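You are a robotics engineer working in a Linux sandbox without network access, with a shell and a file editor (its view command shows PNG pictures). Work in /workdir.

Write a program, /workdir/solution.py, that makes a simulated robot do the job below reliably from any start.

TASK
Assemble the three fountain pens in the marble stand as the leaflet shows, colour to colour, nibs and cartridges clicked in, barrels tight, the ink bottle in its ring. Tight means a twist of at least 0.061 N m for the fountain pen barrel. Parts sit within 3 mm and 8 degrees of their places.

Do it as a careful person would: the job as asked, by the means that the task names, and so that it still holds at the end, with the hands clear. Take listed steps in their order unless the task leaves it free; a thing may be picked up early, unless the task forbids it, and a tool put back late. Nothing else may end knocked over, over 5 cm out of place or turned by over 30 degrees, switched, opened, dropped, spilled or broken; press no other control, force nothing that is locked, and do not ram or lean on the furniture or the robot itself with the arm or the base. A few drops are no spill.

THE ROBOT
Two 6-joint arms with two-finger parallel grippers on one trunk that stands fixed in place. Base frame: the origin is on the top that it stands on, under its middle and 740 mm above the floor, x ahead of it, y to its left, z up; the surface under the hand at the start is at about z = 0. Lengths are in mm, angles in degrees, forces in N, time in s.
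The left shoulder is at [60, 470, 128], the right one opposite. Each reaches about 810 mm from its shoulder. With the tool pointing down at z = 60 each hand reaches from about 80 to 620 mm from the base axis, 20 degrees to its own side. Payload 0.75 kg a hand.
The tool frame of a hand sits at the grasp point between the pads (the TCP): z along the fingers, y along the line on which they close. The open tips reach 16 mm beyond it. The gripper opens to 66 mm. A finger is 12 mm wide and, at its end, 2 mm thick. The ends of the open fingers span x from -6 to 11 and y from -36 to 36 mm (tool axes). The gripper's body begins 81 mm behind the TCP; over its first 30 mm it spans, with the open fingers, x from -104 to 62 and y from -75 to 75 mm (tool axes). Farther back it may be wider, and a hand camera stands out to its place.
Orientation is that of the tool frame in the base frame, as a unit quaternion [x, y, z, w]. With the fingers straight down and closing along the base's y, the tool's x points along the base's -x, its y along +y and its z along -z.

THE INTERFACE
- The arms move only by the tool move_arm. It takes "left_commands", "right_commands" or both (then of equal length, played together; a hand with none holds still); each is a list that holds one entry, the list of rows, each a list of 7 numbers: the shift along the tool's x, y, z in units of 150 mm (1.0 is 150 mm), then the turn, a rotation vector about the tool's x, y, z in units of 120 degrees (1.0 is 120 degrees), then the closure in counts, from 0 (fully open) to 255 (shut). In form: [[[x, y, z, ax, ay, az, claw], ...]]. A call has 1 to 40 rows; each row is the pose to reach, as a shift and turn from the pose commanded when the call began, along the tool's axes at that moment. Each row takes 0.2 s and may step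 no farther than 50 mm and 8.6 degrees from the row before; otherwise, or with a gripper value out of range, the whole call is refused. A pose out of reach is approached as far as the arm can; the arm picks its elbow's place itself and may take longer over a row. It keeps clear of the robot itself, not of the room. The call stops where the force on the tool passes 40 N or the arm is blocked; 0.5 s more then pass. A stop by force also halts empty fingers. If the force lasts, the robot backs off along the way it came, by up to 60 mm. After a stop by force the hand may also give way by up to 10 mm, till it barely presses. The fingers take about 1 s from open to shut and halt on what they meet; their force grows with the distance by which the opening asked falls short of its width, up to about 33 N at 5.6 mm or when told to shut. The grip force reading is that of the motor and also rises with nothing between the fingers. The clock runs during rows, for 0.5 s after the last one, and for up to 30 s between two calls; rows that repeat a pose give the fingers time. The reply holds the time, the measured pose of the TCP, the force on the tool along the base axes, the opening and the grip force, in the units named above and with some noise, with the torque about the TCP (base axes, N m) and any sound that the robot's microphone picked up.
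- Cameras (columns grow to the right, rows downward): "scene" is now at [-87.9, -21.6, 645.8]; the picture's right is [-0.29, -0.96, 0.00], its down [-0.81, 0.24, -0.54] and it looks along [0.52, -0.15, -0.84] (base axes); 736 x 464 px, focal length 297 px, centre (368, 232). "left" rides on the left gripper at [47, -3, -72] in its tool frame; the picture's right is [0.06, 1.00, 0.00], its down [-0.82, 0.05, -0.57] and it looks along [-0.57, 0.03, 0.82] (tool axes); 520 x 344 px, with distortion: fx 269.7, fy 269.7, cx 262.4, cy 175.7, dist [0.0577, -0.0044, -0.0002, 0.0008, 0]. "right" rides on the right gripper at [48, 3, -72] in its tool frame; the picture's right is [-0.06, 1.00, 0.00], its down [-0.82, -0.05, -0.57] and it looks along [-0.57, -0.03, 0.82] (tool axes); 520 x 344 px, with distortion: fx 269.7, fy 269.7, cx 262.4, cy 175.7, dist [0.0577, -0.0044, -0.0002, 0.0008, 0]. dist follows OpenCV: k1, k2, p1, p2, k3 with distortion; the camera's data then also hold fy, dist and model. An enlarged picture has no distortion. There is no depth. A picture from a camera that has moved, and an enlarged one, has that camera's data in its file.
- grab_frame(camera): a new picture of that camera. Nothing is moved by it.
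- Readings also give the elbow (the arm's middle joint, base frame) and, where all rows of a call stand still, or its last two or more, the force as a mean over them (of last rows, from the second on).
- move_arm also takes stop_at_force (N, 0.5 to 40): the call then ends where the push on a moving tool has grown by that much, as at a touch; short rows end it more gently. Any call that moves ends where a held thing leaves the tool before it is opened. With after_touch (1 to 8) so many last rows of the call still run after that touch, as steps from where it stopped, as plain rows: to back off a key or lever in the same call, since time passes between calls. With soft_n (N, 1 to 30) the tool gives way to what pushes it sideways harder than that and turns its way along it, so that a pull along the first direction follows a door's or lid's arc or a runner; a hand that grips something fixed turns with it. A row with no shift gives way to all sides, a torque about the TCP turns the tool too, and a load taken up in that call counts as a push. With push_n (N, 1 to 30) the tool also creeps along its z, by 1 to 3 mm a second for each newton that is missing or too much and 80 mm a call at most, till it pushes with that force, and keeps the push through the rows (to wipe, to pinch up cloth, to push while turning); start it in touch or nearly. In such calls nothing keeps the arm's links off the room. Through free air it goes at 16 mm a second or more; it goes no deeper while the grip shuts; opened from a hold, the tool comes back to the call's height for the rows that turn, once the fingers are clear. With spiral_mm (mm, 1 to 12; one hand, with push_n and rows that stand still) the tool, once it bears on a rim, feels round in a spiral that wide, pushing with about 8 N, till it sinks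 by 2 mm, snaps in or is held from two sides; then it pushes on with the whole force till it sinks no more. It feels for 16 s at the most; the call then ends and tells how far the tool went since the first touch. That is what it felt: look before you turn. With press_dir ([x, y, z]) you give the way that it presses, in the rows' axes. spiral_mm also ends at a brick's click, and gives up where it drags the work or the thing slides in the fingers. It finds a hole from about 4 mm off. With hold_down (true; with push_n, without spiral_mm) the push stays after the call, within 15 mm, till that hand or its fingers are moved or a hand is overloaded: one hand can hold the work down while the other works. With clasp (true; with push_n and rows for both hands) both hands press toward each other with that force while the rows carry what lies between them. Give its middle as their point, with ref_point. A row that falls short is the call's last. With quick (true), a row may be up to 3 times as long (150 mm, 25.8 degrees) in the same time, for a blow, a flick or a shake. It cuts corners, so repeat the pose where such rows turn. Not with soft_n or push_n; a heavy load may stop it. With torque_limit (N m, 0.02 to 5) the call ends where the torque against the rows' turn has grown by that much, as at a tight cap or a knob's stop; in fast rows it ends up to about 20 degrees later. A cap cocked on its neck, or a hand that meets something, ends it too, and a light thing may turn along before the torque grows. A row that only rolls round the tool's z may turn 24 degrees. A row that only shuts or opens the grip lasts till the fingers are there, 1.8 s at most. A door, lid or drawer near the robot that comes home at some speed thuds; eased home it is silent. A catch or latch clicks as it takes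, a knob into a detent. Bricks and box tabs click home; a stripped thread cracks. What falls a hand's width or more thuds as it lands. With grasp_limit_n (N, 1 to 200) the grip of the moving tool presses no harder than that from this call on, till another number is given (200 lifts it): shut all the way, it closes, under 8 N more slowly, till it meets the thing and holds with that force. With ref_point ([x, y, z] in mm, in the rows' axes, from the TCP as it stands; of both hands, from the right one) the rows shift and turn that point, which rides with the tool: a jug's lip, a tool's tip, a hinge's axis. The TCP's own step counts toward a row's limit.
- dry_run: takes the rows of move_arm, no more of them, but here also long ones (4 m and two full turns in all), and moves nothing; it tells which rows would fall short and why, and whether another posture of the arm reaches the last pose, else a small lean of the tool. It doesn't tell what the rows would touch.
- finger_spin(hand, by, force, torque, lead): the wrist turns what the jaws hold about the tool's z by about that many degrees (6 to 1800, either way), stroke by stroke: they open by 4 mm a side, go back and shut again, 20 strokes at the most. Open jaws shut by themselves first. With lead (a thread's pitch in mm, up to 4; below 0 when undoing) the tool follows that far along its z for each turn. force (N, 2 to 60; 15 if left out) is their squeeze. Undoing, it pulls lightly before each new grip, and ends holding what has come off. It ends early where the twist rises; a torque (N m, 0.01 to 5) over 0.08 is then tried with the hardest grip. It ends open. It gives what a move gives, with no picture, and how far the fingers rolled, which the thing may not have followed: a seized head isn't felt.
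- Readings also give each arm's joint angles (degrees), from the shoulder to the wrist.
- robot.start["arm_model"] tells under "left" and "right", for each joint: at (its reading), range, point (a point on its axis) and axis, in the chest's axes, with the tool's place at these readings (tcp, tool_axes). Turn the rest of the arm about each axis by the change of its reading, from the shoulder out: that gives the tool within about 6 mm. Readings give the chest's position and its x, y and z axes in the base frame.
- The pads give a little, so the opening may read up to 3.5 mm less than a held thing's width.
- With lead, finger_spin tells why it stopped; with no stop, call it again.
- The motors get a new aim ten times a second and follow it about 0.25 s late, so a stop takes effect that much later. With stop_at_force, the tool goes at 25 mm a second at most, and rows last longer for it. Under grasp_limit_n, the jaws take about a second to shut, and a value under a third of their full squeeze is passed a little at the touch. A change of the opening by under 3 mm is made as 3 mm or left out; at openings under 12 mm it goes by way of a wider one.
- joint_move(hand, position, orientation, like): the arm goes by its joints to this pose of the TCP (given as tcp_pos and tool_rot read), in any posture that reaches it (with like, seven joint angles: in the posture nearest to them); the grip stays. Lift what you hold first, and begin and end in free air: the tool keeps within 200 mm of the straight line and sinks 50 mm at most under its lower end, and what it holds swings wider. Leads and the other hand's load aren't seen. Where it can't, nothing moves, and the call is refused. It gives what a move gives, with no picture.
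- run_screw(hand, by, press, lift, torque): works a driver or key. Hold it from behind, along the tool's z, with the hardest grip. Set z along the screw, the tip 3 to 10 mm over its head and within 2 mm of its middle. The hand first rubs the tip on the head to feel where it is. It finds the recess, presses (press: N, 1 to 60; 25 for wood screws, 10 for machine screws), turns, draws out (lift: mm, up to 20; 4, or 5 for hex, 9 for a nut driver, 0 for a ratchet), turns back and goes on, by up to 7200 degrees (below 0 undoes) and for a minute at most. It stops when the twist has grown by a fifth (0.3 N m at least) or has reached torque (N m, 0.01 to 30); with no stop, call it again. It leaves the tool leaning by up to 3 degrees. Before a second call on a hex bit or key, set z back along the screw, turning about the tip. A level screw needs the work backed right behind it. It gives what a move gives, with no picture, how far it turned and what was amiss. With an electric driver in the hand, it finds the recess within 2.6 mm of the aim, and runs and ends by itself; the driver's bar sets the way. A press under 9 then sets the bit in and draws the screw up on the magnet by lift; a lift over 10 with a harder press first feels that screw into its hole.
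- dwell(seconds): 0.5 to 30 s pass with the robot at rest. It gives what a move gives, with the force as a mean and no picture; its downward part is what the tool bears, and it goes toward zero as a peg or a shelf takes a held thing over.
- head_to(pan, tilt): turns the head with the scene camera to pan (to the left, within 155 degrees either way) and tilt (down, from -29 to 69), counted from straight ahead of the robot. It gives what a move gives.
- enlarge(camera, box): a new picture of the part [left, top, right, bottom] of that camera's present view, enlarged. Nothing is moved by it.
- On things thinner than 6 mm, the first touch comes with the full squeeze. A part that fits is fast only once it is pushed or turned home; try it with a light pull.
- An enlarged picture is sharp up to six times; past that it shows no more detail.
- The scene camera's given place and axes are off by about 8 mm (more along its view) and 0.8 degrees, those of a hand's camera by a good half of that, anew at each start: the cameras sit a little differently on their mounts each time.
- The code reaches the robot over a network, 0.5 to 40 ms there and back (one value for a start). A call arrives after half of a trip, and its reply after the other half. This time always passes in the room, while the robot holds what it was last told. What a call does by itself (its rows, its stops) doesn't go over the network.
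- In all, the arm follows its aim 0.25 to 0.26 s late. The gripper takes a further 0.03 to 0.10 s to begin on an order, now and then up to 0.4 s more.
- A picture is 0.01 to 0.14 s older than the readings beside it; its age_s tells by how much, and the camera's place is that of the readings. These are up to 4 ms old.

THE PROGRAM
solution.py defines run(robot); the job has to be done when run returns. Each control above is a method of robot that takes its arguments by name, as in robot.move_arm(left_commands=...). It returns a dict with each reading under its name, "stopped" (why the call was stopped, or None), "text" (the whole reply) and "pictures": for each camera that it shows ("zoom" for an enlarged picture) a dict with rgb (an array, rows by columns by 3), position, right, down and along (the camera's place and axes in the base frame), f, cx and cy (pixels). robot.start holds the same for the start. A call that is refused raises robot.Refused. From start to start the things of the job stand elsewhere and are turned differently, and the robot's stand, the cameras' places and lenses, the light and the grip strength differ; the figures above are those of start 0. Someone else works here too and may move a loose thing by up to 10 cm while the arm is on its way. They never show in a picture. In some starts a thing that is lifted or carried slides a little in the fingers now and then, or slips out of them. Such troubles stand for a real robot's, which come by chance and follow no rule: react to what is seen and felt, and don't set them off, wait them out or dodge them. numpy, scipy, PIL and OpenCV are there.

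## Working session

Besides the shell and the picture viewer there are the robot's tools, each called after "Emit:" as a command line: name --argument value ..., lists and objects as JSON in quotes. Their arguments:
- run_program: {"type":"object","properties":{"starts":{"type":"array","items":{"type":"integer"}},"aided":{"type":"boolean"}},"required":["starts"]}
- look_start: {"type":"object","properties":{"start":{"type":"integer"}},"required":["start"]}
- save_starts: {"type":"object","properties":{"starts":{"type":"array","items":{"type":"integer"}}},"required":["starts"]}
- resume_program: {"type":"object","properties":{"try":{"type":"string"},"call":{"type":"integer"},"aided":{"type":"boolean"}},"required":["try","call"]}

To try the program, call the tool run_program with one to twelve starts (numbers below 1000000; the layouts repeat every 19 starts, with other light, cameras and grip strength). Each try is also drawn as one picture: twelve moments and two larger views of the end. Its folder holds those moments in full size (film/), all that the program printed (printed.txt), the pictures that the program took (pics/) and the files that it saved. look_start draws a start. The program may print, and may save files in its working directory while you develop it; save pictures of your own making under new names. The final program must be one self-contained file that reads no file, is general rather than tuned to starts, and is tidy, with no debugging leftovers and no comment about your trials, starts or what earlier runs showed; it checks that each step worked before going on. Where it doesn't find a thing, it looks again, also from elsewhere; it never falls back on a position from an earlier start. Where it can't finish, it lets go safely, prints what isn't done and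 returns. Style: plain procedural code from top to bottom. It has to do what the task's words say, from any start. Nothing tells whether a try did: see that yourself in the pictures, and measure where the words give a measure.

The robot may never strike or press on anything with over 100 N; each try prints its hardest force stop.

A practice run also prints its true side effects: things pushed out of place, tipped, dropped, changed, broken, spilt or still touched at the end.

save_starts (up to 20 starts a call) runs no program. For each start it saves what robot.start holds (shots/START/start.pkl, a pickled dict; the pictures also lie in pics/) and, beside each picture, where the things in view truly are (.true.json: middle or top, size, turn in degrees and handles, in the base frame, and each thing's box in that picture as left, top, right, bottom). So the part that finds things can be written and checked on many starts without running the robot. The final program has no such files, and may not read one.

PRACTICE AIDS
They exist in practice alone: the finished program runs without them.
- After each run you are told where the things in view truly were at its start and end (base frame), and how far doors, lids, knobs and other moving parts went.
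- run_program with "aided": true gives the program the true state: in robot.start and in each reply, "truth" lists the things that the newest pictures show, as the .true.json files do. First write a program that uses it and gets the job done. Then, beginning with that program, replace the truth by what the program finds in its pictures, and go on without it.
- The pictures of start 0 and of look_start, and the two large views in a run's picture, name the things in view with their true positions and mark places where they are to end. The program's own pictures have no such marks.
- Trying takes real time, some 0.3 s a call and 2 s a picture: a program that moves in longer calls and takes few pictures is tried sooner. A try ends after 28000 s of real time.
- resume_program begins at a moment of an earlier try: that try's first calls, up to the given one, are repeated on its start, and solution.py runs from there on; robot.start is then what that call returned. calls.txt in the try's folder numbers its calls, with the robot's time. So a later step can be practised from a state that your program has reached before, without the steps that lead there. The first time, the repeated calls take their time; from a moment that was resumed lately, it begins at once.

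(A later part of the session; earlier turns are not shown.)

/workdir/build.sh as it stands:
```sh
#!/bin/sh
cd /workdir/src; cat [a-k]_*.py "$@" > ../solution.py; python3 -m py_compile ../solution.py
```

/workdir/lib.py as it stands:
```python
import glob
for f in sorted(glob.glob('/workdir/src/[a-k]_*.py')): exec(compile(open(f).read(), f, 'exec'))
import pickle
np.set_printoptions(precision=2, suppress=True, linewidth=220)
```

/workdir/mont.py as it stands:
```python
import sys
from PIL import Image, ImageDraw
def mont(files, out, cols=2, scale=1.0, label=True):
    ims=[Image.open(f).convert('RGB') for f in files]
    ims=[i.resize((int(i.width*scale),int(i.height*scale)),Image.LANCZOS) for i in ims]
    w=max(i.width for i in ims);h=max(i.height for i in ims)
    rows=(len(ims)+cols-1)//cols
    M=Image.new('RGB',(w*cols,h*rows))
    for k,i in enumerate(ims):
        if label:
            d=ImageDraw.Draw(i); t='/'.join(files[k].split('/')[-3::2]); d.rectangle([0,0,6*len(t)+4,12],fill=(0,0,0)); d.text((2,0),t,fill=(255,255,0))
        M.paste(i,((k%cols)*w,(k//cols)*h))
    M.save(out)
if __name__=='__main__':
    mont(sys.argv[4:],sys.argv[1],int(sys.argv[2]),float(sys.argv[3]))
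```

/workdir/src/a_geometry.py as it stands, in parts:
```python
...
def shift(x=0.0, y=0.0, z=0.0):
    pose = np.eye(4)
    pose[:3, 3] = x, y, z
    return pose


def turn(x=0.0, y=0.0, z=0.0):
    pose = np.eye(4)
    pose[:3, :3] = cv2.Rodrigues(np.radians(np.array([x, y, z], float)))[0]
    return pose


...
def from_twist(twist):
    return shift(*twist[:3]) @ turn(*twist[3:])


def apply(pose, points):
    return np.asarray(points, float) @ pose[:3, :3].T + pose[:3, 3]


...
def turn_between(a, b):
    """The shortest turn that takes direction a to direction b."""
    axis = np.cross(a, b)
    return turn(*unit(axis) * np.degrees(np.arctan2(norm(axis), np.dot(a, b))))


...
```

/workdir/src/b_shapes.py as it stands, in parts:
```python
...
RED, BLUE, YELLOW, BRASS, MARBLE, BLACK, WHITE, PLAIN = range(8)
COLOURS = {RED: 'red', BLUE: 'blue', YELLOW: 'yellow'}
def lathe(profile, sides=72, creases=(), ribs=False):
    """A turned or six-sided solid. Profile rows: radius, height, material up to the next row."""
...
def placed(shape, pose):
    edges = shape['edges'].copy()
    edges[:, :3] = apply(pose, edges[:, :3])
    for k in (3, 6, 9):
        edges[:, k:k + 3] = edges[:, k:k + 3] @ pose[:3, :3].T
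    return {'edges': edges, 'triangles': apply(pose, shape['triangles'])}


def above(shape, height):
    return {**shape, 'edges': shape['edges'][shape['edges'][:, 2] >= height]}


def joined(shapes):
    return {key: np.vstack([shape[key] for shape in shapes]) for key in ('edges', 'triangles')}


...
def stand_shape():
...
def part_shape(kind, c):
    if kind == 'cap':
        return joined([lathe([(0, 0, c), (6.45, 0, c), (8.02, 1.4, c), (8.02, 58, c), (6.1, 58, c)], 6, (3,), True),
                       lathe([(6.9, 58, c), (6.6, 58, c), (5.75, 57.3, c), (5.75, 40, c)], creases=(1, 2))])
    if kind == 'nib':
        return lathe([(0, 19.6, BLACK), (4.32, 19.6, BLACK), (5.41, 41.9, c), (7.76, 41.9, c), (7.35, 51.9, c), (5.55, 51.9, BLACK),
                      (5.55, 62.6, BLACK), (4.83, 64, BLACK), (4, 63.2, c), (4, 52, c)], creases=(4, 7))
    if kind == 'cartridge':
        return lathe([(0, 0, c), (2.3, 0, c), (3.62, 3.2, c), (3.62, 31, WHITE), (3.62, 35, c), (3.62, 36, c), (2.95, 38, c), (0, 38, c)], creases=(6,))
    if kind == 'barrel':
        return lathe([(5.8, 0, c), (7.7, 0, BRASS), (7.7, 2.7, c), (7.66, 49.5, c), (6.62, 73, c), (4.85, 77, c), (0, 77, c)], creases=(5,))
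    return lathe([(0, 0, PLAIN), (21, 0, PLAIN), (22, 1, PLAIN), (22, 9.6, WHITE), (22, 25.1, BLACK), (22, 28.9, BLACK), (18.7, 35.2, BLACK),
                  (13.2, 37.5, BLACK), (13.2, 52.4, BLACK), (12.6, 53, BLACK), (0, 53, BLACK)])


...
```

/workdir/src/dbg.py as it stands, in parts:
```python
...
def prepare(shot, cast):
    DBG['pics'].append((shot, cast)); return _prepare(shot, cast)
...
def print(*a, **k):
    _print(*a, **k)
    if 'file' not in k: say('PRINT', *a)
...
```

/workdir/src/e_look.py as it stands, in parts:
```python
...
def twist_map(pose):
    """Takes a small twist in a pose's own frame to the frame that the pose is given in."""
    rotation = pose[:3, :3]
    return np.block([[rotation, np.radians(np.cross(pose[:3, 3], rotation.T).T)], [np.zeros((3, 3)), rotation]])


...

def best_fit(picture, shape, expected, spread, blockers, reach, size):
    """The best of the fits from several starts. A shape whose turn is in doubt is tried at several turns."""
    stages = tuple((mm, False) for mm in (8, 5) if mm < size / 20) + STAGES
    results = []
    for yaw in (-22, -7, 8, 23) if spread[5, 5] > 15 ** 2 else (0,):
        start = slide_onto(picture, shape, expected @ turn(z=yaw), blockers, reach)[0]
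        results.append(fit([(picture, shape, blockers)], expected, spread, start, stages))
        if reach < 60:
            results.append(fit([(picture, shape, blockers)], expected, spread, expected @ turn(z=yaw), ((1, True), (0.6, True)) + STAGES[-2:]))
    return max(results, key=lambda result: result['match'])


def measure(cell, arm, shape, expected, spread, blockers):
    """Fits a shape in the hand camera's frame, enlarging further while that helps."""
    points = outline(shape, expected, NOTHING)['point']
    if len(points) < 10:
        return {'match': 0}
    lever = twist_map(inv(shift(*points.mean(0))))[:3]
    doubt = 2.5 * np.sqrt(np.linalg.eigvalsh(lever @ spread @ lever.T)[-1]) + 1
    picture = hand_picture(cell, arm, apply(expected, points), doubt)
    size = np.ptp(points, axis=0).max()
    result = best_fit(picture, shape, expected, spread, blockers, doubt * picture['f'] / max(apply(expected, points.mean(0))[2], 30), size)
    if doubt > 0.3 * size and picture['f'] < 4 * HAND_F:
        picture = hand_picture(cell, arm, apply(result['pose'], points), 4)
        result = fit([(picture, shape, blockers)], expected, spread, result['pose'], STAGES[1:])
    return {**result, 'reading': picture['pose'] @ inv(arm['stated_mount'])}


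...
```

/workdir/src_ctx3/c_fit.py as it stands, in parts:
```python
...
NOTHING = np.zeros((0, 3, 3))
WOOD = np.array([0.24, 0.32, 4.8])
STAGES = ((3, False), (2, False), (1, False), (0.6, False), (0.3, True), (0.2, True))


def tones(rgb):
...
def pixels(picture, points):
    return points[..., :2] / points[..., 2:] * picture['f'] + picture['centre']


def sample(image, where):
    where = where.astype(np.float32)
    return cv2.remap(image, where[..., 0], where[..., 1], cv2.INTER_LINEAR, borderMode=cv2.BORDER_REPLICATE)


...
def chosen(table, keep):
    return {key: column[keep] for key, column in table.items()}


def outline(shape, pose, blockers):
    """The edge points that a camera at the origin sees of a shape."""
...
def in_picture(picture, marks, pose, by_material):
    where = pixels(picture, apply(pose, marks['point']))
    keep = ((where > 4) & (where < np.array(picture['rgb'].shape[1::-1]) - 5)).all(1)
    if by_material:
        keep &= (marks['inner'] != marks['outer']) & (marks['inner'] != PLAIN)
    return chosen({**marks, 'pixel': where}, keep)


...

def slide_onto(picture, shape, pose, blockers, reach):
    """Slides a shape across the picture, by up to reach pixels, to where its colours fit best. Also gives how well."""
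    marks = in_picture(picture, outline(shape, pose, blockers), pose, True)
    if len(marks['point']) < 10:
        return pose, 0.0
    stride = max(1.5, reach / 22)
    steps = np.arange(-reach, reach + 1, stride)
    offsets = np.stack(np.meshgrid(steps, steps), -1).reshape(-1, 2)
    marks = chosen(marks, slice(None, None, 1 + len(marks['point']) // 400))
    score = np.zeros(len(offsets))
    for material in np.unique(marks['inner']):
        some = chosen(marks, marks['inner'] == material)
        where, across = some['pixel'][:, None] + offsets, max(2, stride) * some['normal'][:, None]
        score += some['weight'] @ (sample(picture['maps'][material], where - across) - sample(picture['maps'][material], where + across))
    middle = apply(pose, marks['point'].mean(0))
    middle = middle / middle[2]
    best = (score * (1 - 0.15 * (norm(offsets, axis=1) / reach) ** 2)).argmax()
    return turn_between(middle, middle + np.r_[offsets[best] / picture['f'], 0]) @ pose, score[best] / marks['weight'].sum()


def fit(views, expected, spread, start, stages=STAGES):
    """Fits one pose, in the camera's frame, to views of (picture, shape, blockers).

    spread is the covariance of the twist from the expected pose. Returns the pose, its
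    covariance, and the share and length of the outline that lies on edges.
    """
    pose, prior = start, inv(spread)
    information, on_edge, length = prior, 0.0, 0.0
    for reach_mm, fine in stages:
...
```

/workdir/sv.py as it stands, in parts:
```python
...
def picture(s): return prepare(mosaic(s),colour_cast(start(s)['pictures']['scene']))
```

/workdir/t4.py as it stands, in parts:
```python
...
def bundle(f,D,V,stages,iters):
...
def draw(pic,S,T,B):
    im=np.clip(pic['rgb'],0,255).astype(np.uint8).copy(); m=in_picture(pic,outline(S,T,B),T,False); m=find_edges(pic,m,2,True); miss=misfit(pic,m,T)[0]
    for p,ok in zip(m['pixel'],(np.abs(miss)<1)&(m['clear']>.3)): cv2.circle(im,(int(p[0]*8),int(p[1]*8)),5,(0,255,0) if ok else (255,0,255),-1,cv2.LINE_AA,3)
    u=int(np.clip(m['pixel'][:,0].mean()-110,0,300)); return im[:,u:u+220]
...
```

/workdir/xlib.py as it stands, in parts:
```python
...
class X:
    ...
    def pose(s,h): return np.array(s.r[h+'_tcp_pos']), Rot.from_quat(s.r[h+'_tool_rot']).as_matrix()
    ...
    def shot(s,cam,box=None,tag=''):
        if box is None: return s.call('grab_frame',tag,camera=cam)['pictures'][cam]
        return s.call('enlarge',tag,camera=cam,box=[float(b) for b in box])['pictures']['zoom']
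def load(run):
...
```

```bash
cd /workdir/runs/020_start14 && cat trace.txt && ls | head -80 | tr '\n' ' ' && python3 ../../mont.py ../../tmp/m.png 3 0.9 $(ls fit_*.jpg | tail -9)
```

```text
[9] saved red_cap
[9] assemble === red cap  t=9 real 23
[9]   choose_grasp 0.5 left around 30 tilt 0
[21]   look #1 stand m0.88 moved [-11.9   8.2   3.4] lean [2.3 0.4] yaw 0.7 est-true [-5.4  2.9  3.4] tilt 0
[21]     misses [0.1]
[23]   look #2 stand m0.95 moved [-0.3  1.4 -1.1] lean [0.  0.2] yaw 0.1 est-true [ 5.5  3.6 -1.1] tilt 0
[23]     misses [0.7 1.2]
[25]   look #3 stand m0.91 moved [-0.4 -0.7  1. ] lean [ 0.1 -0.1] yaw 0.1 est-true [4.4 0.8 1. ] tilt 0
[25]     misses [0.7 1.6 0.8]
[27]   look #4 stand m0.97 moved [-0.4  0.7 -1.2] lean [ 0.3 -0.1] yaw 0.1 est-true [ 3.9  2.8 -1.2] tilt 0
[27]     misses [1.  1.6 1.3 1.7]
[27]   calibrate left error [-0.3  0.2  0.1  2.1 -0.6 -0.5  0.1 -0.7 -1.3] offset [-1.2  7.4  0. ] mount [-6.4  1.   1.8 -0.2 -0.1  0.4]
[32]   look #5 red cap m0.74 moved [-3.  -0.6  2.2] lean [-0.1 -0.3] yaw 2.4 est-true [2.2 0.5 2.2] tilt 0
[32]   choose_grasp 0.0 left around 30 tilt 0
[36]   look #6 red cap m0.78 moved [-0.2 -0.4 -0.3] lean [-0.2 -0.4] yaw -0.1 est-true [2.1 0.1 1.9] tilt 0
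[40]   settle [-0.3  0.2  0. ]
[41]   shut_on F [-0.9  2.7  2.5] w 15.4 g 33
[43]   load #7 m0.69 tip moved [ 0.3 -0.2 -0.3] turn [ 0.  -0.3 -0. ] est-true [ 1.2 -0.1  1.3] tilt 1
[46]   look #8 stand m0.93 moved [ 0.3 -0.9  0.2] lean [0.  0.3] yaw 0.1 est-true [4.6 1.2 0.2] tilt 0
[47]   load #9 m0.73 tip moved [ 0.  0. -0.] turn [-0.  0. -0.] est-true [ 4.1 -1.   3.4] tilt 1
[50]   settle [-0.3 -0.   1.6]
[60]   lower [-1.1 -0.9  2.2 -0.3  0.2 -0.2] F [-0.8 -4.3 11.8] w 15.4 g 34
[63] saved blue_cap
[63] assemble === blue cap  t=120 real 69
[63]   choose_grasp 0.0 left around 30 tilt 0
[67]   look #10 blue cap m0.72 moved [-5.3  1.8  1.9] lean [-0.2 -0.3] yaw 17.8 est-true [2.4 1.9 1.9] tilt 0
[67]   choose_grasp 0.0 left around 30 tilt 0
[71]   look #11 blue cap m0.74 moved [ 0.4 -0.1 -1.4] lean [ 0.  -0.4] yaw 0.2 est-true [2.7 1.9 0.5] tilt 0
[74]   settle [-0.5  0.1  0.7]
[75]   shut_on F [ 0.5 -0.9  2.3] w 15.4 g 33
[77]   load #12 m0.79 tip moved [ 0.7  0.4 -0.1] turn [-0.7 -0.2  0.1] est-true [2.  0.6 0.7] tilt 1
[80]   look #13 stand m0.95 moved [ 0.3 -0.2  0.5] lean [-0.1  0.7] yaw -0.0 est-true [4.8 1.1 0.5] tilt 0
[81]   load #14 m0.76 tip moved [-0.  -0.1  0. ] turn [ 0.1  0.  -0.1] est-true [ 3.8 -0.1  2.9] tilt 1
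[86]   settle [-0.  -1.  -0.8]
[96]   lower [-1.1 -0.5  1.7 -0.2  0.1 -0.1] F [-0.7 -3.2 12.6] w 15.4 g 33
[99] saved yellow_cap
[99] assemble === yellow cap  t=174 real 94
[99]   choose_grasp 0.0 left around 30 tilt 0
[103]   look #15 yellow cap m0.69 moved [-3.2 -2.7  3.1] lean [-0.2 -0.1] yaw -2.1 est-true [ 2.6 -0.1  3.1] tilt 0
[103]   choose_grasp 0.0 left around 30 tilt 0
[107]   look #16 yellow cap m0.76 moved [-0.5 -0.4 -0.3] lean [-0.4 -0.4] yaw 0.0 est-true [ 2.2 -0.3  2.8] tilt 0
[111]   settle [-0.3 -0.2  0.4]
[112]   shut_on F [-0.5  3.8  0.8] w 15.4 g 33
[114]   load #17 m0.75 tip moved [1.  0.6 0.4] turn [-1.   0.3 -0.1] est-true [ 1.7 -0.7  2.1] tilt 1
[117]   look #18 stand m0.94 moved [0.2 0.1 0.1] lean [-0.1  0.7] yaw -0.1 est-true [5.  1.1 0.1] tilt 0
[118]   load #19 m0.73 tip moved [-0.  -0.1  0.1] turn [ 0.1  0.1 -0.1] est-true [3.4 0.6 3.2] tilt 1
[123]   settle [ 0.1  1.1 -2.2]
[133]   lower [-1.2 -0.5  1.9 -0.1  0.  -0. ] F [-0.5 -1.8 11.3] w 15.4 g 33
[136] saved red_nib
[136] assemble === red nib  t=224 real 118
[136]   choose_grasp 0.0 left around 0 tilt 0
[140]   look #20 red nib m0.87 moved [-2.3  1.1  0.3] lean [-0.5 -0.1] yaw 0.0 est-true [3.2 1.8 0.3] tilt 0
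[140]   choose_grasp 0.0 left around 0 tilt 0
[144]   look #21 red nib m0.87 moved [-0.1 -0.2 -0.4] lean [-0.6 -0.1] yaw -0.0 est-true [ 3.2  1.7 -0. ] tilt 0
[149]   settle [-0.   0.7  0.3]
[150]   shut_on F [ 4.8 -4.8  0.2] w 14.2 g 32
[152]   load #22 m0.90 tip moved [0.3 0.2 1.9] turn [-0.3  0.3 -0.1] est-true [ 3.   2.4 -0. ] tilt 1
[155]   look #23 red cap m0.33 moved [0. 0. 0.] lean [0. 0.] yaw -0.0 est-true [4.3 0.9 0. ] tilt 0
[155] PRINT red nib: the red cap is not where it was
[157]   load #24 m0.86 tip moved [-0.2 -0.1  0. ] turn [ 0.1 -0.1 -0. ] est-true [4.8 1.5 0.9] tilt 0
[160]   look #25 red cap m0.32 moved [0. 0. 0.] lean [0. 0.] yaw -0.0 est-true [4.3 0.9 0. ] tilt 0
[160] PRINT red nib: the red cap is not where it was
[162]   load #26 m0.85 tip moved [0.1 0.  0. ] turn [ 0.   0.1 -0. ] est-true [4.3 1.3 0.5] tilt 1
[165]   look #27 red cap m0.32 moved [0. 0. 0.] lean [0. 0.] yaw -0.0 est-true [4.3 0.9 0. ] tilt 0
[165] PRINT red nib: the red cap is not where it was
[166] PRINT not done red nib
[168] saved end
[168] end real 139
calls.txt cell_blue_cap.pkl cell_end.pkl cell_red_cap.pkl cell_red_nib.pkl cell_yellow_cap.pkl film film.png fit_001.jpg fit_002.jpg fit_003.jpg fit_004.jpg fit_005.jpg fit_006.jpg fit_007.jpg fit_008.jpg fit_009.jpg fit_010.jpg fit_011.jpg fit_012.jpg fit_013.jpg fit_014.jpg fit_015.jpg fit_016.jpg fit_017.jpg fit_018.jpg fit_019.jpg fit_020.jpg fit_021.jpg fit_022.jpg fit_023.jpg fit_024.jpg fit_025.jpg fit_026.jpg fit_027.jpg log.pkl m_001.pkl m_002.pkl m_003.pkl m_004.pkl m_005.pkl m_006.pkl m_007.pkl m_008.pkl m_009.pkl m_010.pkl m_011.pkl m_012.pkl m_013.pkl m_014.pkl m_015.pkl m_016.pkl m_017.pkl m_018.pkl m_019.pkl m_020.pkl m_021.pkl m_022.pkl m_023.pkl m_024.pkl m_025.pkl m_026.pkl m_027.pkl pics printed.txt solution.py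 trace.txt 
```

View /workdir/tmp/m.png

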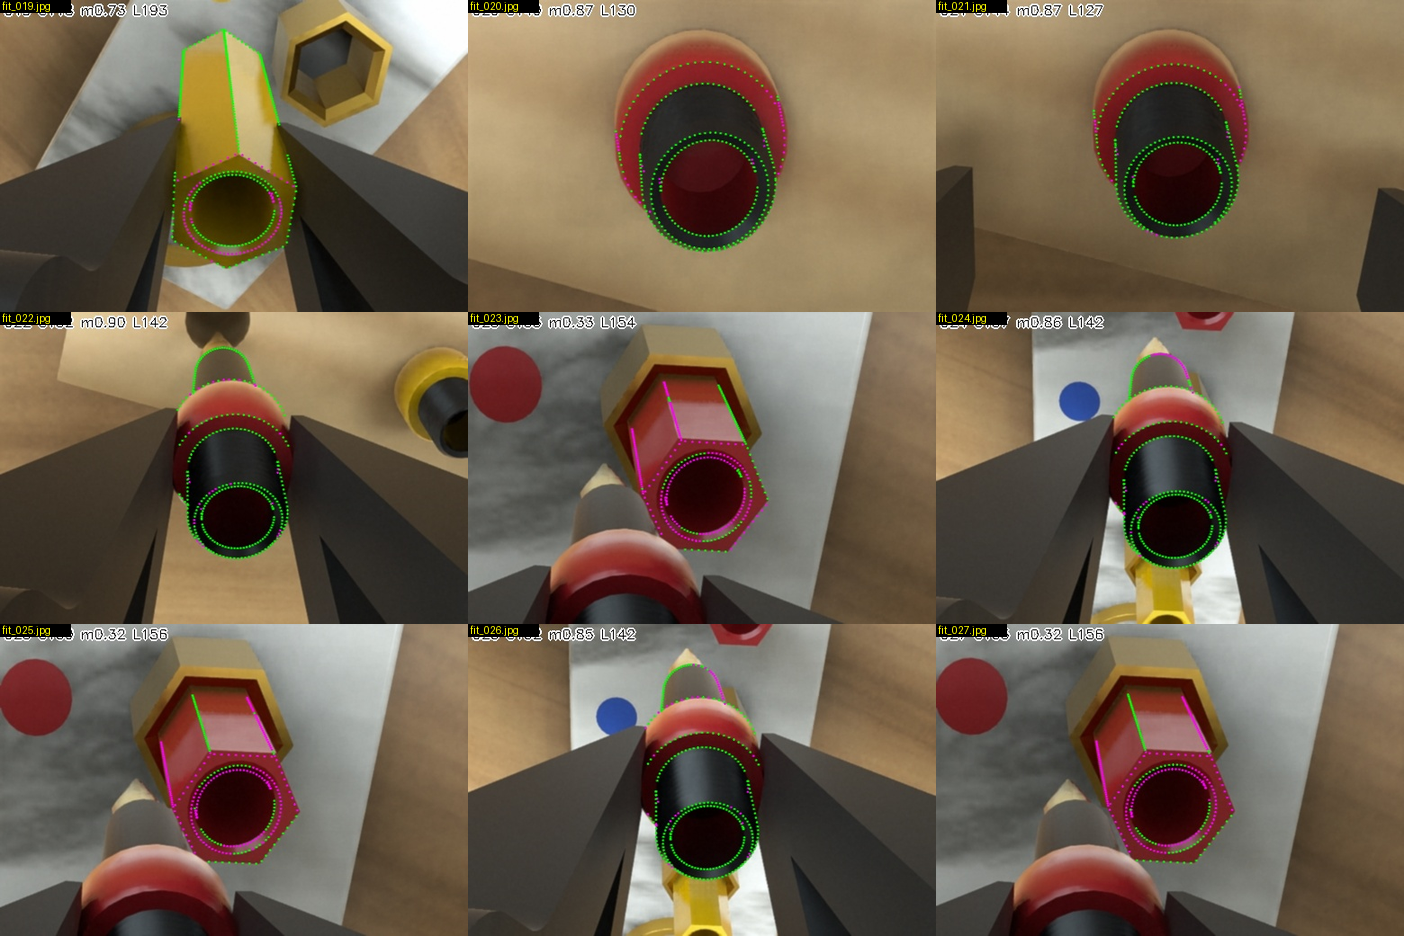

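```bash
cd /workdir && cat t4.py; python3 - <<'E'
from lib import *
ims=[]
for n in (6,11,19,23):
    d=pickle.load(open(f'runs/020_start14/m_{n:03d}.pkl','rb')); shot,cast=d['shots'][-1]; p=prepare(shot,cast)
    c=pixels(p,apply(d['result'],(0,0,58))); r=int(12*p['f']/apply(d['result'],(0,0,58))[2])
    im=cv2.getRectSubPix(shot['rgb'],(2*r,2*r),tuple(map(float,c))); ims.append(cv2.resize(im,(480,480),interpolation=cv2.INTER_CUBIC))
im=np.vstack([np.hstack(ims[:2]),np.hstack(ims[2:])]); cv2.imwrite('tmp/m.png',(255*(im[:,:,::-1]/255)**0.7).astype(np.uint8))
E
```

```text
from lib import *
import glob,sys
def cap(d,c):
    r,ch,chz,rm,rb,zb=d
    return joined([lathe([(0,0,c),(r-ch,0,c),(r,chz,c),(r,58,c),(rm-.5,58,c)],6,(1,2,3),True),lathe([(rm+.3,58,c),(rm,58,c),(rb,zb,c),(rb,40,c)],creases=(1,2))])
def nib(d,c):
    zg,r0,r1,r2,r3,z3,rt,zt,rk,rb,zb,z2=d
    return lathe([(0,0,BRASS),(.2,0,BRASS),(.2,zg,BLACK),(r0,zg,BLACK),(r1,z2,c),(r2,z2,c),(r3,z3,c),(rt,z3,BLACK),(rt,zt,BLACK),(rk,64,BLACK),(rb,zb,c),(rb,52,c)][2:],creases=(4,7))
def cart(d,c):
    r0,z0,r,z1,z2,z3,r3=d
    return lathe([(0,0,c),(r0,0,c),(r,z0,c),(r,z1,WHITE),(r,z2,c),(r,z3,c),(r3,38,c),(0,38,c)],creases=(1,6))
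def barrel(d,c):
    r0,za,zb,r1,r2,z2,r3,z3,r4=d
    return lathe([(6,0,c),(r0,0,c),(r0,za,BRASS),(r0,zb,c),(r1,25,c),(r2,z2,c),(r3,z3,c),(r4,77,c),(0,77,c)],creases=(7,))
K=dict(cap=(cap,[7.9,1.5,1.5,6.55,5.6,57]),nib=(nib,[20,4.4,5.4,7.9,7.4,52,5.5,63,4.8,3.9,63,42]),cartridge=(cart,[2.3,3.4,3.6,30.1,34.4,36.1,2.8]),barrel=(barrel,[7.7,.6,3.0,7.7,7.67,50.1,6.6,74.1,4.55]))
SH=dict(cap=('010_start14','cap',RED),nib=('010_start14','nib',YELLOW),cartridge=('013_start14','cart',YELLOW),barrel=('014_start14','barrel',YELLOW))
def bundle(f,D,V,stages,iters):
    D=np.array(D,float); D0=D.copy(); n=len(D)
    for it in range(iters):
        H=np.eye(n)/1.0; b=H@(D0-D); keep=[]; cache={}
        for v in V:
            if v['c'] not in cache:
                S=f(D,v['c']); dS=[]
                for k in range(n):
                    for e in(1e-4,-1e-4):
                        d=D.copy(); d[k]+=e; E=f(d,v['c'])['edges']
                        if E.shape==S['edges'].shape: break
                    dS.append((E[:,:3]-S['edges'][:,:3])/e)
                cache[v['c']]=S,np.stack(dS,-1)
            S,dS=cache[v['c']]
            r=fit([(v['pic'],S,v['B'])],v['T0'],v['S'],v['T'],stages); v['T']=r['pose']; v['m']=r['match']
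            mm,fine=stages[-1]; m=in_picture(v['pic'],outline(S,v['T'],v['B']),v['T'],not fine); reach=max(2,round(mm*v['pic']['f']/apply(v['T'],[0,0,40])[2])); m=find_edges(v['pic'],m,reach,fine)
            res,J=misfit(v['pic'],m,v['T']); J=np.c_[J,np.einsum('ij,ijk->ik',J[:,:3],dS[m['index']])]; sc=max(.7,reach*.4); w=m['clear']*m['weight']/(sc+res**2/sc)**2
            A=J.T@(J*w[:,None]); c=J.T@(w*res); pr=inv(v['S']); A[:6,:6]+=pr; c[:6]-=pr@to_twist(inv(v['T0'])@v['T'])
            Kk=np.linalg.solve(A[:6,:6],A[:6,6:]); H+=A[6:,6:]-A[6:,:6]@Kk; b+=c[6:]-Kk.T@c[:6]; keep.append(Kk)
        dx=np.linalg.solve(H,b); D+=dx
        for v,Kk in zip(V,keep): v['T']=v['T']@from_twist(-Kk@dx)
    print(D,'sd',np.sqrt(np.diag(inv(H))),'m',np.array([v['m'] for v in V])); return D
def draw(pic,S,T,B):
    im=np.clip(pic['rgb'],0,255).astype(np.uint8).copy(); m=in_picture(pic,outline(S,T,B),T,False); m=find_edges(pic,m,2,True); miss=misfit(pic,m,T)[0]
    for p,ok in zip(m['pixel'],(np.abs(miss)<1)&(m['clear']>.3)): cv2.circle(im,(int(p[0]*8),int(p[1]*8)),5,(0,255,0) if ok else (255,0,255),-1,cv2.LINE_AA,3)
    u=int(np.clip(m['pixel'][:,0].mean()-110,0,300)); return im[:,u:u+220]
if __name__=='__main__':
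  rows=[]
  for kind,(f,D) in K.items():
    run,tag,c=SH[kind]; V=[]
    for k in range(3):
        p,T=pickle.load(open(f'runs/{run}/show_{tag}_{k}.pkl','rb')); sp=np.diag(np.array([6,6,6,3,3,3.])**2); S=f(D,c)
        T1=slide_onto(p,S,T,NOTHING,60); V.append(dict(pic=p,c=c,T0=T,T=fit([(p,S,NOTHING)],T,sp,T1)['pose'],S=sp,B=NOTHING))
    for g in sorted(glob.glob('runs/01[34]*/m_*.pkl')):
        m=pickle.load(open(g,'rb'))
        if m['kind']==kind: V.append(dict(pic=prepare(m['shots'][-1]),c=m['colour'],T0=m['expected'],T=m['result'],S=m['spread'],B=m['blockers']))
    print(kind); D=bundle(f,D,V,((1,False),(.6,True)),3); D=bundle(f,D,V,((.4,True),),3); D=bundle(f,D,V,((.25,True),),3)
    ims=[draw(v['pic'],f(D,v['c']),v['T'],v['B']) for v in V[:8]]; rows.append(np.hstack(ims+[0*ims[0]]*(8-len(ims))))
  cv2.imwrite('tmp/a.png',np.vstack(rows)[:,:,::-1])
```

View /workdir/tmp/m.png

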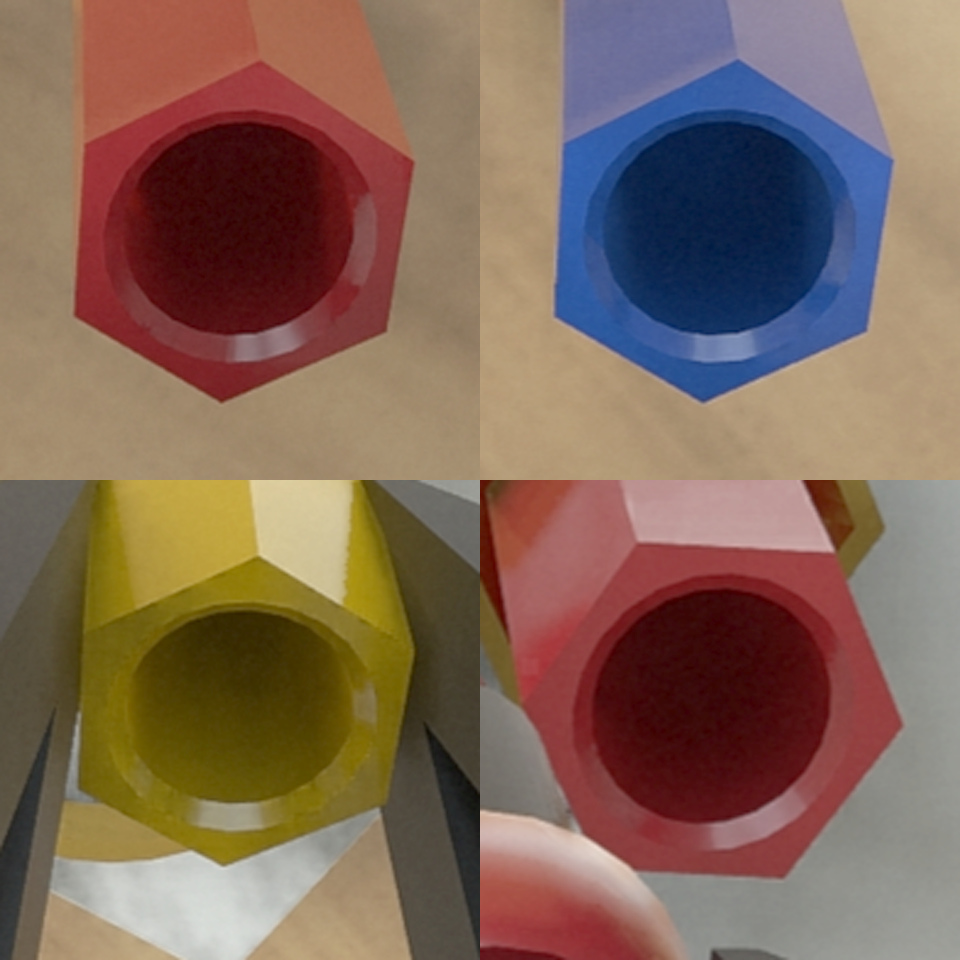

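```bash
cd /workdir && cat > t5.py <<'E'
from t4 import *
def cap(d,c):
    rm,rb,zb=d; r=8.0
    return joined([lathe([(0,0,c),(6.45,0,c),(r,1.4,c),(r,58,c),(rm-.5,58,c)],6,(3,),True),lathe([(rm+.3,58,c),(rm,58,c),(rb,zb,c),(rb,40,c)],creases=(1,2))])
V=[]
for g in sorted(glob.glob('runs/020*/m_*.pkl')):
    m=pickle.load(open(g,'rb'))
    if m['kind']=='cap' and m['match']>.5: V.append(dict(pic=prepare(*m['shots'][-1]),c=m['colour'],T0=m['expected'],T=m['result'],S=m['spread'],B=m['blockers'],cam=m['camera']))
D=[6.9,5.9,57]
for st in(.5,.3,.2): D=bundle(cap,D,V,((st,True),),3)
print([round((v['cam']@v['T'])[2,3],1) for v in V])
ims=[draw(v['pic'],cap(D,v['c']),v['T'],v['B']) for v in V[:12]]
cv2.imwrite('tmp/a.png',np.vstack([np.hstack(ims[:6]),np.hstack(ims[6:])])[:,:,::-1])
E
python3 t5.py
```

```text
[ 6.76  5.76 56.99] sd [0.01 0.01 0.03] m [0.94 0.93 0.85 0.92 0.9  0.96 0.92 0.94 0.91 0.95 0.89 0.91]
[ 6.76  5.76 56.99] sd [0.01 0.01 0.02] m [0.94 0.92 0.85 0.92 0.9  0.89 0.92 0.93 0.9  0.95 0.91 0.91]
[ 6.76  5.76 56.99] sd [0.01 0.01 0.02] m [0.94 0.92 0.85 0.92 0.89 0.9  0.92 0.93 0.9  0.95 0.91 0.91]
[np.float64(3.1), np.float64(1.9), np.float64(12.1), np.float64(62.1), np.float64(2.0), np.float64(1.1), np.float64(10.5), np.float64(61.8), np.float64(4.7), np.float64(2.7), np.float64(11.9), np.float64(61.1)]
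```

```bash
cd /workdir && python3 - <<'E'
def sub(f,a,b):
    s=open(f).read(); assert s.count(a)==1,(f,a,s.count(a)); open(f,'w').write(s.replace(a,b))
sub('src/b_shapes.py',"(8.02, 1.4, c), (8.02, 58, c), (6.1, 58, c)]","(8, 1.4, c), (8, 58, c), (6.3, 58, c)]")
sub('src/b_shapes.py',"lathe([(6.9, 58, c), (6.6, 58, c), (5.75, 57.3, c), (5.75, 40, c)]","lathe([(7.1, 58, c), (6.76, 58, c), (5.76, 57, c), (5.76, 40, c)]")
s=open('src/c_fit.py').read()
i=s.index('def slide_onto'); j=s.index('def fit(views')
s=s[:i]+'''def colour_score(picture, marks, offsets, stride):
    """How well the marks' materials end at their edges, for each offset in the picture."""
    score = np.zeros(len(offsets))
    for material in set(marks['inner']) - {PLAIN}:
        some = chosen(marks, (marks['inner'] == material) & (marks['outer'] != material))
        if len(some['point']):
            where, across = some['pixel'][:, None] + offsets, max(2, stride) * some['normal'][:, None]
            score += some['weight'] @ (sample(picture['maps'][material], where - across) - sample(picture['maps'][material], where + across))
    return score / max(marks['weight'] @ ((marks['inner'] != PLAIN) & (marks['outer'] != marks['inner'])), 1)


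def edge_score(picture, marks, offsets, stride):
    """How well the marks lie along edges of any kind, for each offset in the picture."""
    log = np.log(picture['rgb'] + 30)
    log -= 0.6 * log.mean(2, keepdims=True)
    dx, dy = cv2.Sobel(log, -1, 1, 0), cv2.Sobel(log, -1, 0, 1)
    tensor = cv2.GaussianBlur(np.dstack([(dx * dx - dy * dy).sum(2), 2 * (dx * dy).sum(2)]), (0, 0), 0.6 * stride) * stride
    x, y = marks['normal'].T
    along = (sample(tensor, marks['pixel'][:, None] + offsets) * np.c_[x * x - y * y, 2 * x * y][:, None]).sum(2)
    return marks['weight'] @ (along / (np.abs(along) + 0.1)) / marks['weight'].sum()


def slide_onto(picture, shape, pose, blockers, reach, by_edges=False):
    """Slides a shape across the picture, by up to reach pixels, to where it fits best. Also gives how well."""
    marks = in_picture(picture, outline(shape, pose, blockers), pose, not by_edges)
    if len(marks['point']) < 10:
        return pose, 0.0
    stride = max(1.5, reach / 22)
    steps = np.arange(-reach, reach + 1, stride)
    offsets = np.stack(np.meshgrid(steps, steps), -1).reshape(-1, 2)
    marks = chosen(marks, slice(None, None, 1 + len(marks['point']) // 400))
    score = colour_score(picture, marks, offsets, stride)
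    if by_edges:
        score = 0.3 * score + edge_score(picture, marks, offsets, stride)
    middle = apply(pose, marks['point'].mean(0))
    middle = middle / middle[2]
    best = (score * (1 - 0.15 * (norm(offsets, axis=1) / reach) ** 2)).argmax()
    return turn_between(middle, middle + np.r_[offsets[best] / picture['f'], 0]) @ pose, score[best]


def colours_agree(picture, shape, pose, blockers):
    """Whether a shape's coloured faces show their own colour more than one of the others."""
    marks = in_picture(picture, outline(shape, pose, blockers), pose, False)
    marks = chosen(marks, marks['inner'] <= YELLOW)
    if len(set(marks['inner'])) != 1:
        return True
    inside = (marks['pixel'] - 0.8 * picture['f'] / norm(pose[:3, 3]) * marks['normal'])[None]
    return np.argmax([sample(picture['maps'][colour], inside).mean() for colour in COLOURS]) == marks['inner'][0]


'''+s[j:]
open('src/c_fit.py','w').write(s)
s=open('src/e_look.py').read()
i=s.index('def best_fit'); j=s.index('def measure')
s=s[:i]+'''def best_fit(picture, shape, expected, spread, blockers, reach, size):
    """The best of the fits from several starts. A shape whose turn is in doubt is tried at several turns."""
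    by_colour = tuple((mm, False) for mm in (8, 5) if mm < size / 20) + STAGES
    results = []
    for yaw, by_edges in product((-22, -7, 8, 23) if spread[5, 5] > 15 ** 2 else (0,), (False, True)):
        start = slide_onto(picture, shape, expected @ turn(z=yaw), blockers, reach, by_edges)[0]
        results.append(fit([(picture, shape, blockers)], expected, spread, start, SHARP_STAGES if by_edges else by_colour))
    return max(results, key=lambda result: result['match'])


'''+s[j:]
s=s.replace("result['pose'], STAGES[1:])\n","result['pose'], SHARP_STAGES)\n    if not colours_agree(picture, shape, result['pose'], blockers):\n        return {'match': 0}\n")
open('src/e_look.py','w').write(s)
sub('src/c_fit.py',"(0.3, True), (0.2, True))\n","(0.3, True), (0.2, True))\nSHARP_STAGES = ((1, True), (0.6, True), (0.4, True), (0.3, True), (0.2, True))\n")
E
cat > h1.py <<'E'
# offline: refit dumped measurements from perturbed starts
from lib import *
import glob,sys,time
def shape_of(m):
    k,c=m['kind'],m['colour']
    if k=='stand': return stand_shape()
    S=part_shape(k,c)
    if k=='cap' and m['length']>60: S=joined([S,placed(part_shape('nib',c),shift(z=16))])
    if k=='cap' and m['length']>90: S=joined([S,placed(part_shape('cartridge',c),shift(z=68))])
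    return S if m['held'] else above(S,m['sunk'])
def refit(m,expected):
    S=shape_of(m); pic=prepare(*m['shots'][0]); spread=m['spread']; B=m['blockers'].astype(float)
    points=outline(S,expected,NOTHING)['point']; lever=twist_map(inv(shift(*points.mean(0))))[:3]
    doubt=2.5*np.sqrt(np.linalg.eigvalsh(lever@spread@lever.T)[-1])+1
    r=best_fit(pic,S,expected,spread,B,doubt*pic['f']/max(apply(expected,points.mean(0))[2],30),np.ptp(points,axis=0).max())
    r['ok']=colours_agree(pic,S,r['pose'],B); r['mid']=points.mean(0); return r
if __name__=='__main__':
  rng=np.random.default_rng(0)
  for g in sum((sorted(glob.glob(a)) for a in sys.argv[1:]),[]):
    m=pickle.load(open(g,'rb')); t0=time.time(); r0=refit(m,m['expected']); out=''
    for k in range(3):
        e=r0['pose']@from_twist(np.linalg.cholesky(m['spread'])@rng.normal(size=6)*0.8); r=refit(m,e); out+=' | %.2f d%.1f'%(r['match'],norm(apply(r['pose'],r0['mid'])-apply(r0['pose'],r0['mid'])))
    print(g[5:],m['kind'],m['colour'],'H'*m['held'],'was %.2f now %.2f'%(m['match'],r0['match']),'' if r0['ok'] else 'COLOUR',out,'%.1fs'%((time.time()-t0)/4),flush=True)
E
python3 h1.py 'runs/020*/m_*.pkl'
```

```text
020_start14/m_001.pkl stand None  was 0.88 now 0.88   | 0.88 d0.0 | 0.88 d0.0 | 0.88 d0.0 2.5s
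020_start14/m_002.pkl stand None  was 0.95 now 0.95   | 0.95 d0.0 | 0.95 d0.0 | 0.95 d0.0 1.7s
020_start14/m_003.pkl stand None  was 0.91 now 0.91   | 0.91 d0.0 | 0.91 d0.0 | 0.91 d0.0 1.8s
020_start14/m_004.pkl stand None  was 0.97 now 0.97   | 0.96 d0.0 | 0.97 d0.0 | 0.96 d0.0 1.7s
020_start14/m_005.pkl cap 0  was 0.74 now 0.95   | 0.95 d0.1 | 0.95 d0.0 | 0.95 d1.7 1.1s
020_start14/m_006.pkl cap 0  was 0.78 now 0.92   | 0.93 d0.0 | 0.92 d0.0 | 0.92 d0.0 0.3s
020_start14/m_007.pkl cap 0 H was 0.69 now 0.86   | 0.76 d0.3 | 0.85 d0.0 | 0.86 d0.0 0.2s
020_start14/m_008.pkl stand None  was 0.93 now 0.93   | 0.93 d0.0 | 0.93 d0.0 | 0.93 d0.0 1.4s
020_start14/m_009.pkl cap 0 H was 0.73 now 0.92   | 0.92 d0.0 | 0.92 d0.0 | 0.60 d2.0 0.2s
020_start14/m_010.pkl cap 1  was 0.72 now 0.93   | 0.94 d1.7 | 0.93 d0.0 | 0.93 d0.0 1.1s
020_start14/m_011.pkl cap 1  was 0.74 now 0.91   | 0.91 d0.0 | 0.91 d0.0 | 0.88 d0.2 0.3s
020_start14/m_012.pkl cap 1 H was 0.79 now 0.92   | 0.92 d0.0 | 0.92 d0.0 | 0.91 d0.0 0.2s
020_start14/m_013.pkl stand None  was 0.95 now 0.95   | 0.95 d0.0 | 0.95 d0.0 | 0.95 d0.0 2.0s
020_start14/m_014.pkl cap 1 H was 0.76 now 0.93   | 0.94 d0.0 | 0.93 d0.0 | 0.93 d0.0 0.2s
020_start14/m_015.pkl cap 2  was 0.69 now 0.92   | 0.92 d0.1 | 0.92 d0.0 | 0.92 d0.0 1.4s
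020_start14/m_016.pkl cap 2  was 0.76 now 0.95   | 0.95 d0.0 | 0.95 d0.0 | 0.95 d0.1 0.4s
020_start14/m_017.pkl cap 2 H was 0.75 now 0.91   | 0.90 d0.0 | 0.90 d0.0 | 0.53 d0.7 0.2s
020_start14/m_018.pkl stand None  was 0.94 now 0.94   | 0.94 d0.0 | 0.94 d0.0 | 0.94 d0.0 1.9s
020_start14/m_019.pkl cap 2 H was 0.73 now 0.91   | 0.91 d0.0 | 0.91 d0.0 | 0.91 d0.0 0.2s
020_start14/m_020.pkl nib 0  was 0.87 now 0.81   | 0.82 d0.0 | 0.81 d0.1 | 0.81 d0.0 0.4s
020_start14/m_021.pkl nib 0  was 0.87 now 0.87   | 0.88 d0.1 | 0.88 d0.1 | 0.87 d0.1 0.6s
020_start14/m_022.pkl nib 0 H was 0.90 now 0.91   | 0.89 d0.1 | 0.87 d0.1 | 0.90 d0.1 0.4s
020_start14/m_023.pkl cap 0  was 0.33 now 0.93   | 0.94 d0.1 | 0.93 d0.1 | 0.93 d0.1 0.5s
020_start14/m_024.pkl nib 0 H was 0.86 now 0.86   | 0.85 d0.0 | 0.84 d0.1 | 0.88 d0.1 0.5s
020_start14/m_025.pkl cap 0  was 0.32 now 0.96   | 0.96 d0.1 | 0.95 d0.2 | 0.95 d0.1 0.4s
020_start14/m_026.pkl nib 0 H was 0.85 now 0.87   | 0.87 d0.1 | 0.84 d0.1 | 0.85 d0.0 0.2s
020_start14/m_027.pkl cap 0  was 0.32 now 0.95   | 0.94 d0.1 | 0.88 d0.8 | 0.95 d0.1 0.4s
```

```bash
cd /workdir && ./build.sh dbg.py
```

```text
(no output)
```

Emit:
run_program --starts '[14,0,9]' --aided true

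```text
start 14: the program ran to its end; ended at 502 s after 312 calls; force stops 0; side effects: none; picture: runs/021_start14/film.png
truly, at the start (base frame, mm): marble pen stand middle [190.0, -10.0, 24.0], turned 21.0 degrees; fountain pen cap middle [172.0, 265.0, 29.0], turned -178.0 degrees; fountain pen cap middle [306.0, 356.0, 29.0], turned 78.0 degrees; fountain pen cap middle [112.0, 165.0, 29.0], turned -62.0 degrees; ink bottle middle [365.0, -297.0, 27.0], turned 157.0 degrees; nib section middle [327.0, 159.0, 44.0], turned 77.0 degrees; ink cartridge middle [143.0, -260.0, 37.0], turned 110.0 degrees; fountain pen barrel middle [181.0, -198.0, 57.0], turned 110.0 degrees; nib section middle [348.0, 246.0, 44.0], turned 77.0 degrees; ink cartridge middle [127.0, -218.0, 37.0], turned 110.0 degrees; fountain pen barrel middle [196.0, -240.0, 57.0], turned 110.0 degrees; nib section middle [338.0, 203.0, 44.0], turned 77.0 degrees; ink cartridge middle [112.0, -176.0, 37.0], turned 110.0 degrees; fountain pen barrel middle [165.0, -156.0, 57.0], turned 110.0 degrees; letter block middle [313.0, 565.0, 21.0], turned -90.0 degrees; thumb nut middle [405.0, 590.0, 7.0], turned 90.0 degrees
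truly, at the end (base frame, mm): marble pen stand middle [190.0, -10.0, 24.0], turned 21.0 degrees; fountain pen cap middle [113.0, -33.0, 53.0], turned -159.0 degrees; fountain pen cap middle [162.0, -14.0, 53.0], turned 81.0 degrees; fountain pen cap middle [210.0, 5.0, 53.0], turned -39.0 degrees; ink bottle middle [365.0, -297.0, 27.0], turned 157.0 degrees; nib section middle [113.0, -33.0, 72.0], turned 112.0 degrees; ink cartridge middle [143.0, -260.0, 37.0], turned 110.0 degrees; fountain pen barrel middle [181.0, -198.0, 57.0], turned 110.0 degrees; nib section middle [162.0, -14.0, 72.0], turned 96.0 degrees; ink cartridge middle [127.0, -218.0, 37.0], turned 110.0 degrees; fountain pen barrel middle [196.0, -240.0, 57.0], turned 110.0 degrees; nib section middle [210.0, 5.0, 72.0], turned 97.0 degrees; ink cartridge middle [112.0, -176.0, 37.0], turned 110.0 degrees; fountain pen barrel middle [165.0, -156.0, 57.0], turned 110.0 degrees; cartridge holder middle [155.0, -208.0, 16.0], turned -70.0 degrees; letter block middle [247.0, 515.0, 21.0], turned -90.0 degrees
blue nib: it stuck 41 mm above its seat
red cartridge: the right arm stopped: stopped in row 21 (right hand): the arm was blocked (upper arm on something outside); the commanded pose is now the measured one
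py", line 1414, in g
    r = f(*a, **k)
  File "solution.py", line 1332, in assemble
    recover(cell, part)
    ~~~~~~~^^^^^^^^^^^^
  File "solution.py", line 1315, in recover
    move(cell, arm, shift(z=45) @ tool_pose(cell, arm), 7)
    ~~~~^^^^^^^^^^^^^^^^^^^^^^^^^^^^^^^^^^^^^^^^^^^^^^^^^^
  File "solution.py", line 548, in move
    follow(cell, arm, straight(tool_pose(cell, arm), pose, stride), **options)
    ~~~~~~^^^^^^^^^^^^^^^^^^^^^^^^^^^^^^^^^^^^^^^^^^^^^^^^^^^^^^^^^^^^^^^^^^^^
  File "solution.py", line 544, in follow
    play(cell, arm, aims[1:], **options)
    ~~~~^^^^^^^^^^^^^^^^^^^^^^^^^^^^^^^^
  File "solution.py", line 512, in play
    raise Setback(f"the {arm['name']} arm stopped: {reply['stopped']}")
<run_path>.Setback: the right arm stopped: stopped in row 8 (right hand): the arm was blocked (upper arm on something outside); the commanded pose is now the measured one

start 0: the program ran to its end; ended at 334 s after 187 calls; force stops 0; side effects: fp cap yellow is still touched; picture: runs/021_start0/film.png
truly, at the start (base frame, mm): marble pen stand middle [226.0, -106.0, 24.0], turned 169.0 degrees; fountain pen cap middle [418.0, 46.0, 29.0], turned -61.0 degrees; fountain pen cap middle [136.0, 99.0, 29.0], turned -67.0 degrees; fountain pen cap middle [102.0, 194.0, 29.0], turned -6.0 degrees; ink bottle middle [392.0, -366.0, 27.0], turned -49.0 degrees; nib section middle [404.0, 181.0, 44.0], turned 109.0 degrees; ink cartridge middle [119.0, -323.0, 37.0], turned 105.0 degrees; fountain pen barrel middle [163.0, -265.0, 57.0], turned 105.0 degrees; nib section middle [374.0, 266.0, 44.0], turned 109.0 degrees; ink cartridge middle [107.0, -279.0, 37.0], turned 105.0 degrees; fountain pen barrel middle [174.0,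 -308.0, 57.0], turned 105.0 degrees; nib section middle [389.0, 224.0, 44.0], turned 109.0 degrees; ink cartridge middle [96.0, -236.0, 37.0], turned 105.0 degrees; fountain pen barrel middle [151.0, -221.0, 57.0], turned 105.0 degrees; letter block middle [313.0, 515.0, 21.0], turned -90.0 degrees; thumb nut middle [405.0, 540.0, 7.0], turned 90.0 degrees
truly, at the end (base frame, mm): marble pen stand middle [226.0, -106.0, 24.0], turned 169.0 degrees; fountain pen cap middle [304.0, -126.0, 53.0], turned 170.0 degrees; fountain pen cap middle [253.0, -117.0, 53.0], turned 109.0 degrees; fountain pen cap middle [223.0, 471.0, 305.0], turned -28.0 degrees; ink bottle middle [392.0, -366.0, 27.0], turned -49.0 degrees; nib section middle [404.0, 181.0, 44.0], turned 109.0 degrees; ink cartridge middle [119.0, -323.0, 37.0], turned 105.0 degrees; fountain pen barrel middle [163.0, -265.0, 57.0], turned 105.0 degrees; nib section middle [374.0, 266.0, 44.0], turned 109.0 degrees; ink cartridge middle [107.0, -279.0, 37.0], turned 105.0 degrees; fountain pen barrel middle [174.0, -308.0, 57.0], turned 105.0 degrees; nib section middle [389.0, 224.0, 44.0], turned 109.0 degrees; ink cartridge middle [96.0, -236.0, 37.0], turned 105.0 degrees; fountain pen barrel middle [151.0, -221.0, 57.0], turned 105.0 degrees; letter block middle [247.0, 465.0, 21.0], turned -90.0 degrees; letter block middle [247.0, 515.0, 21.0], turned -90.0 degrees
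yellow cap: it stuck 30 mm above its seat
yellow cap: it stuck 26 mm above its seat
yellow cap: it stuck 20 mm above its seat
not done yellow cap

start 9: the program ran to its end; ended at 840 s after 542 calls; force stops 0; side effects: fp barrel red is still touched; picture: runs/021_start9/film.png
truly, at the start (base frame, mm): marble pen stand middle [308.0, -1.0, 24.0], turned -179.0 degrees; fountain pen cap middle [416.0, 278.0, 29.0], turned 144.0 degrees; fountain pen cap middle [394.0, -100.0, 29.0], turned -80.0 degrees; fountain pen cap middle [366.0, 73.0, 29.0], turned -4.0 degrees; ink bottle middle [129.0, -71.0, 27.0], turned 171.0 degrees; nib section middle [189.0, 159.0, 44.0], turned 110.0 degrees; ink cartridge middle [282.0, -235.0, 37.0], turned 106.0 degrees; fountain pen barrel middle [324.0, -177.0, 57.0], turned 106.0 degrees; nib section middle [159.0, 243.0, 44.0], turned 110.0 degrees; ink cartridge middle [269.0, -192.0, 37.0], turned 106.0 degrees; fountain pen barrel middle [336.0, -220.0, 57.0], turned 106.0 degrees; nib section middle [174.0, 201.0, 44.0], turned 110.0 degrees; ink cartridge middle [257.0, -149.0, 37.0], turned 106.0 degrees; fountain pen barrel middle [312.0, -133.0, 57.0], turned 106.0 degrees; cartridge holder middle [298.0, -184.0, 16.0], turned -74.0 degrees; nib holder middle [146.0, 191.0, 27.0], turned -70.0 degrees
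truly, at the end (base frame, mm): marble pen stand middle [308.0, -1.0, 24.0], turned -179.0 degrees; fountain pen cap middle [388.0, -5.0, 53.0], turned 1.0 degrees; fountain pen cap middle [336.0, -6.0, 53.0], turned -179.0 degrees; fountain pen cap middle [284.0, -7.0, 53.0], turned -179.0 degrees; ink bottle middle [129.0, -71.0, 27.0], turned 171.0 degrees; nib section middle [388.0, -5.0, 72.0], turned -130.0 degrees; ink cartridge middle [388.0, -5.0, 111.0], turned 133.0 degrees; fountain pen barrel middle [221.0, -466.0, 304.0], turned 35.0 degrees; nib section middle [336.0, -6.0, 72.0], turned -53.0 degrees; ink cartridge middle [336.0, -6.0, 111.0], turned 25.0 degrees; fountain pen barrel middle [336.0, -221.0, 57.0], turned 106.0 degrees; nib section middle [284.0, -7.0, 72.0], turned -100.0 degrees; ink cartridge middle [284.0, -7.0, 111.0], turned -73.0 degrees; fountain pen barrel middle [312.0, -134.0, 57.0], turned 106.0 degrees; letter block middle [247.0, 465.0, 21.0], turned -90.0 degrees; letter block middle [247.0, 515.0, 21.0], turned -90.0 degrees
red nib: it stuck 10 mm above its seat
red nib: it stuck 38 mm above its seat
blue nib: the blue nib is not where it was
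blue cartridge: it stuck 8 mm above its seat
red barrel: it stuck 23 mm above its seat
red barrel: it stuck 9 mm above its seat
red barrel: it stuck 16 mm above its seat
not done red barrel
```

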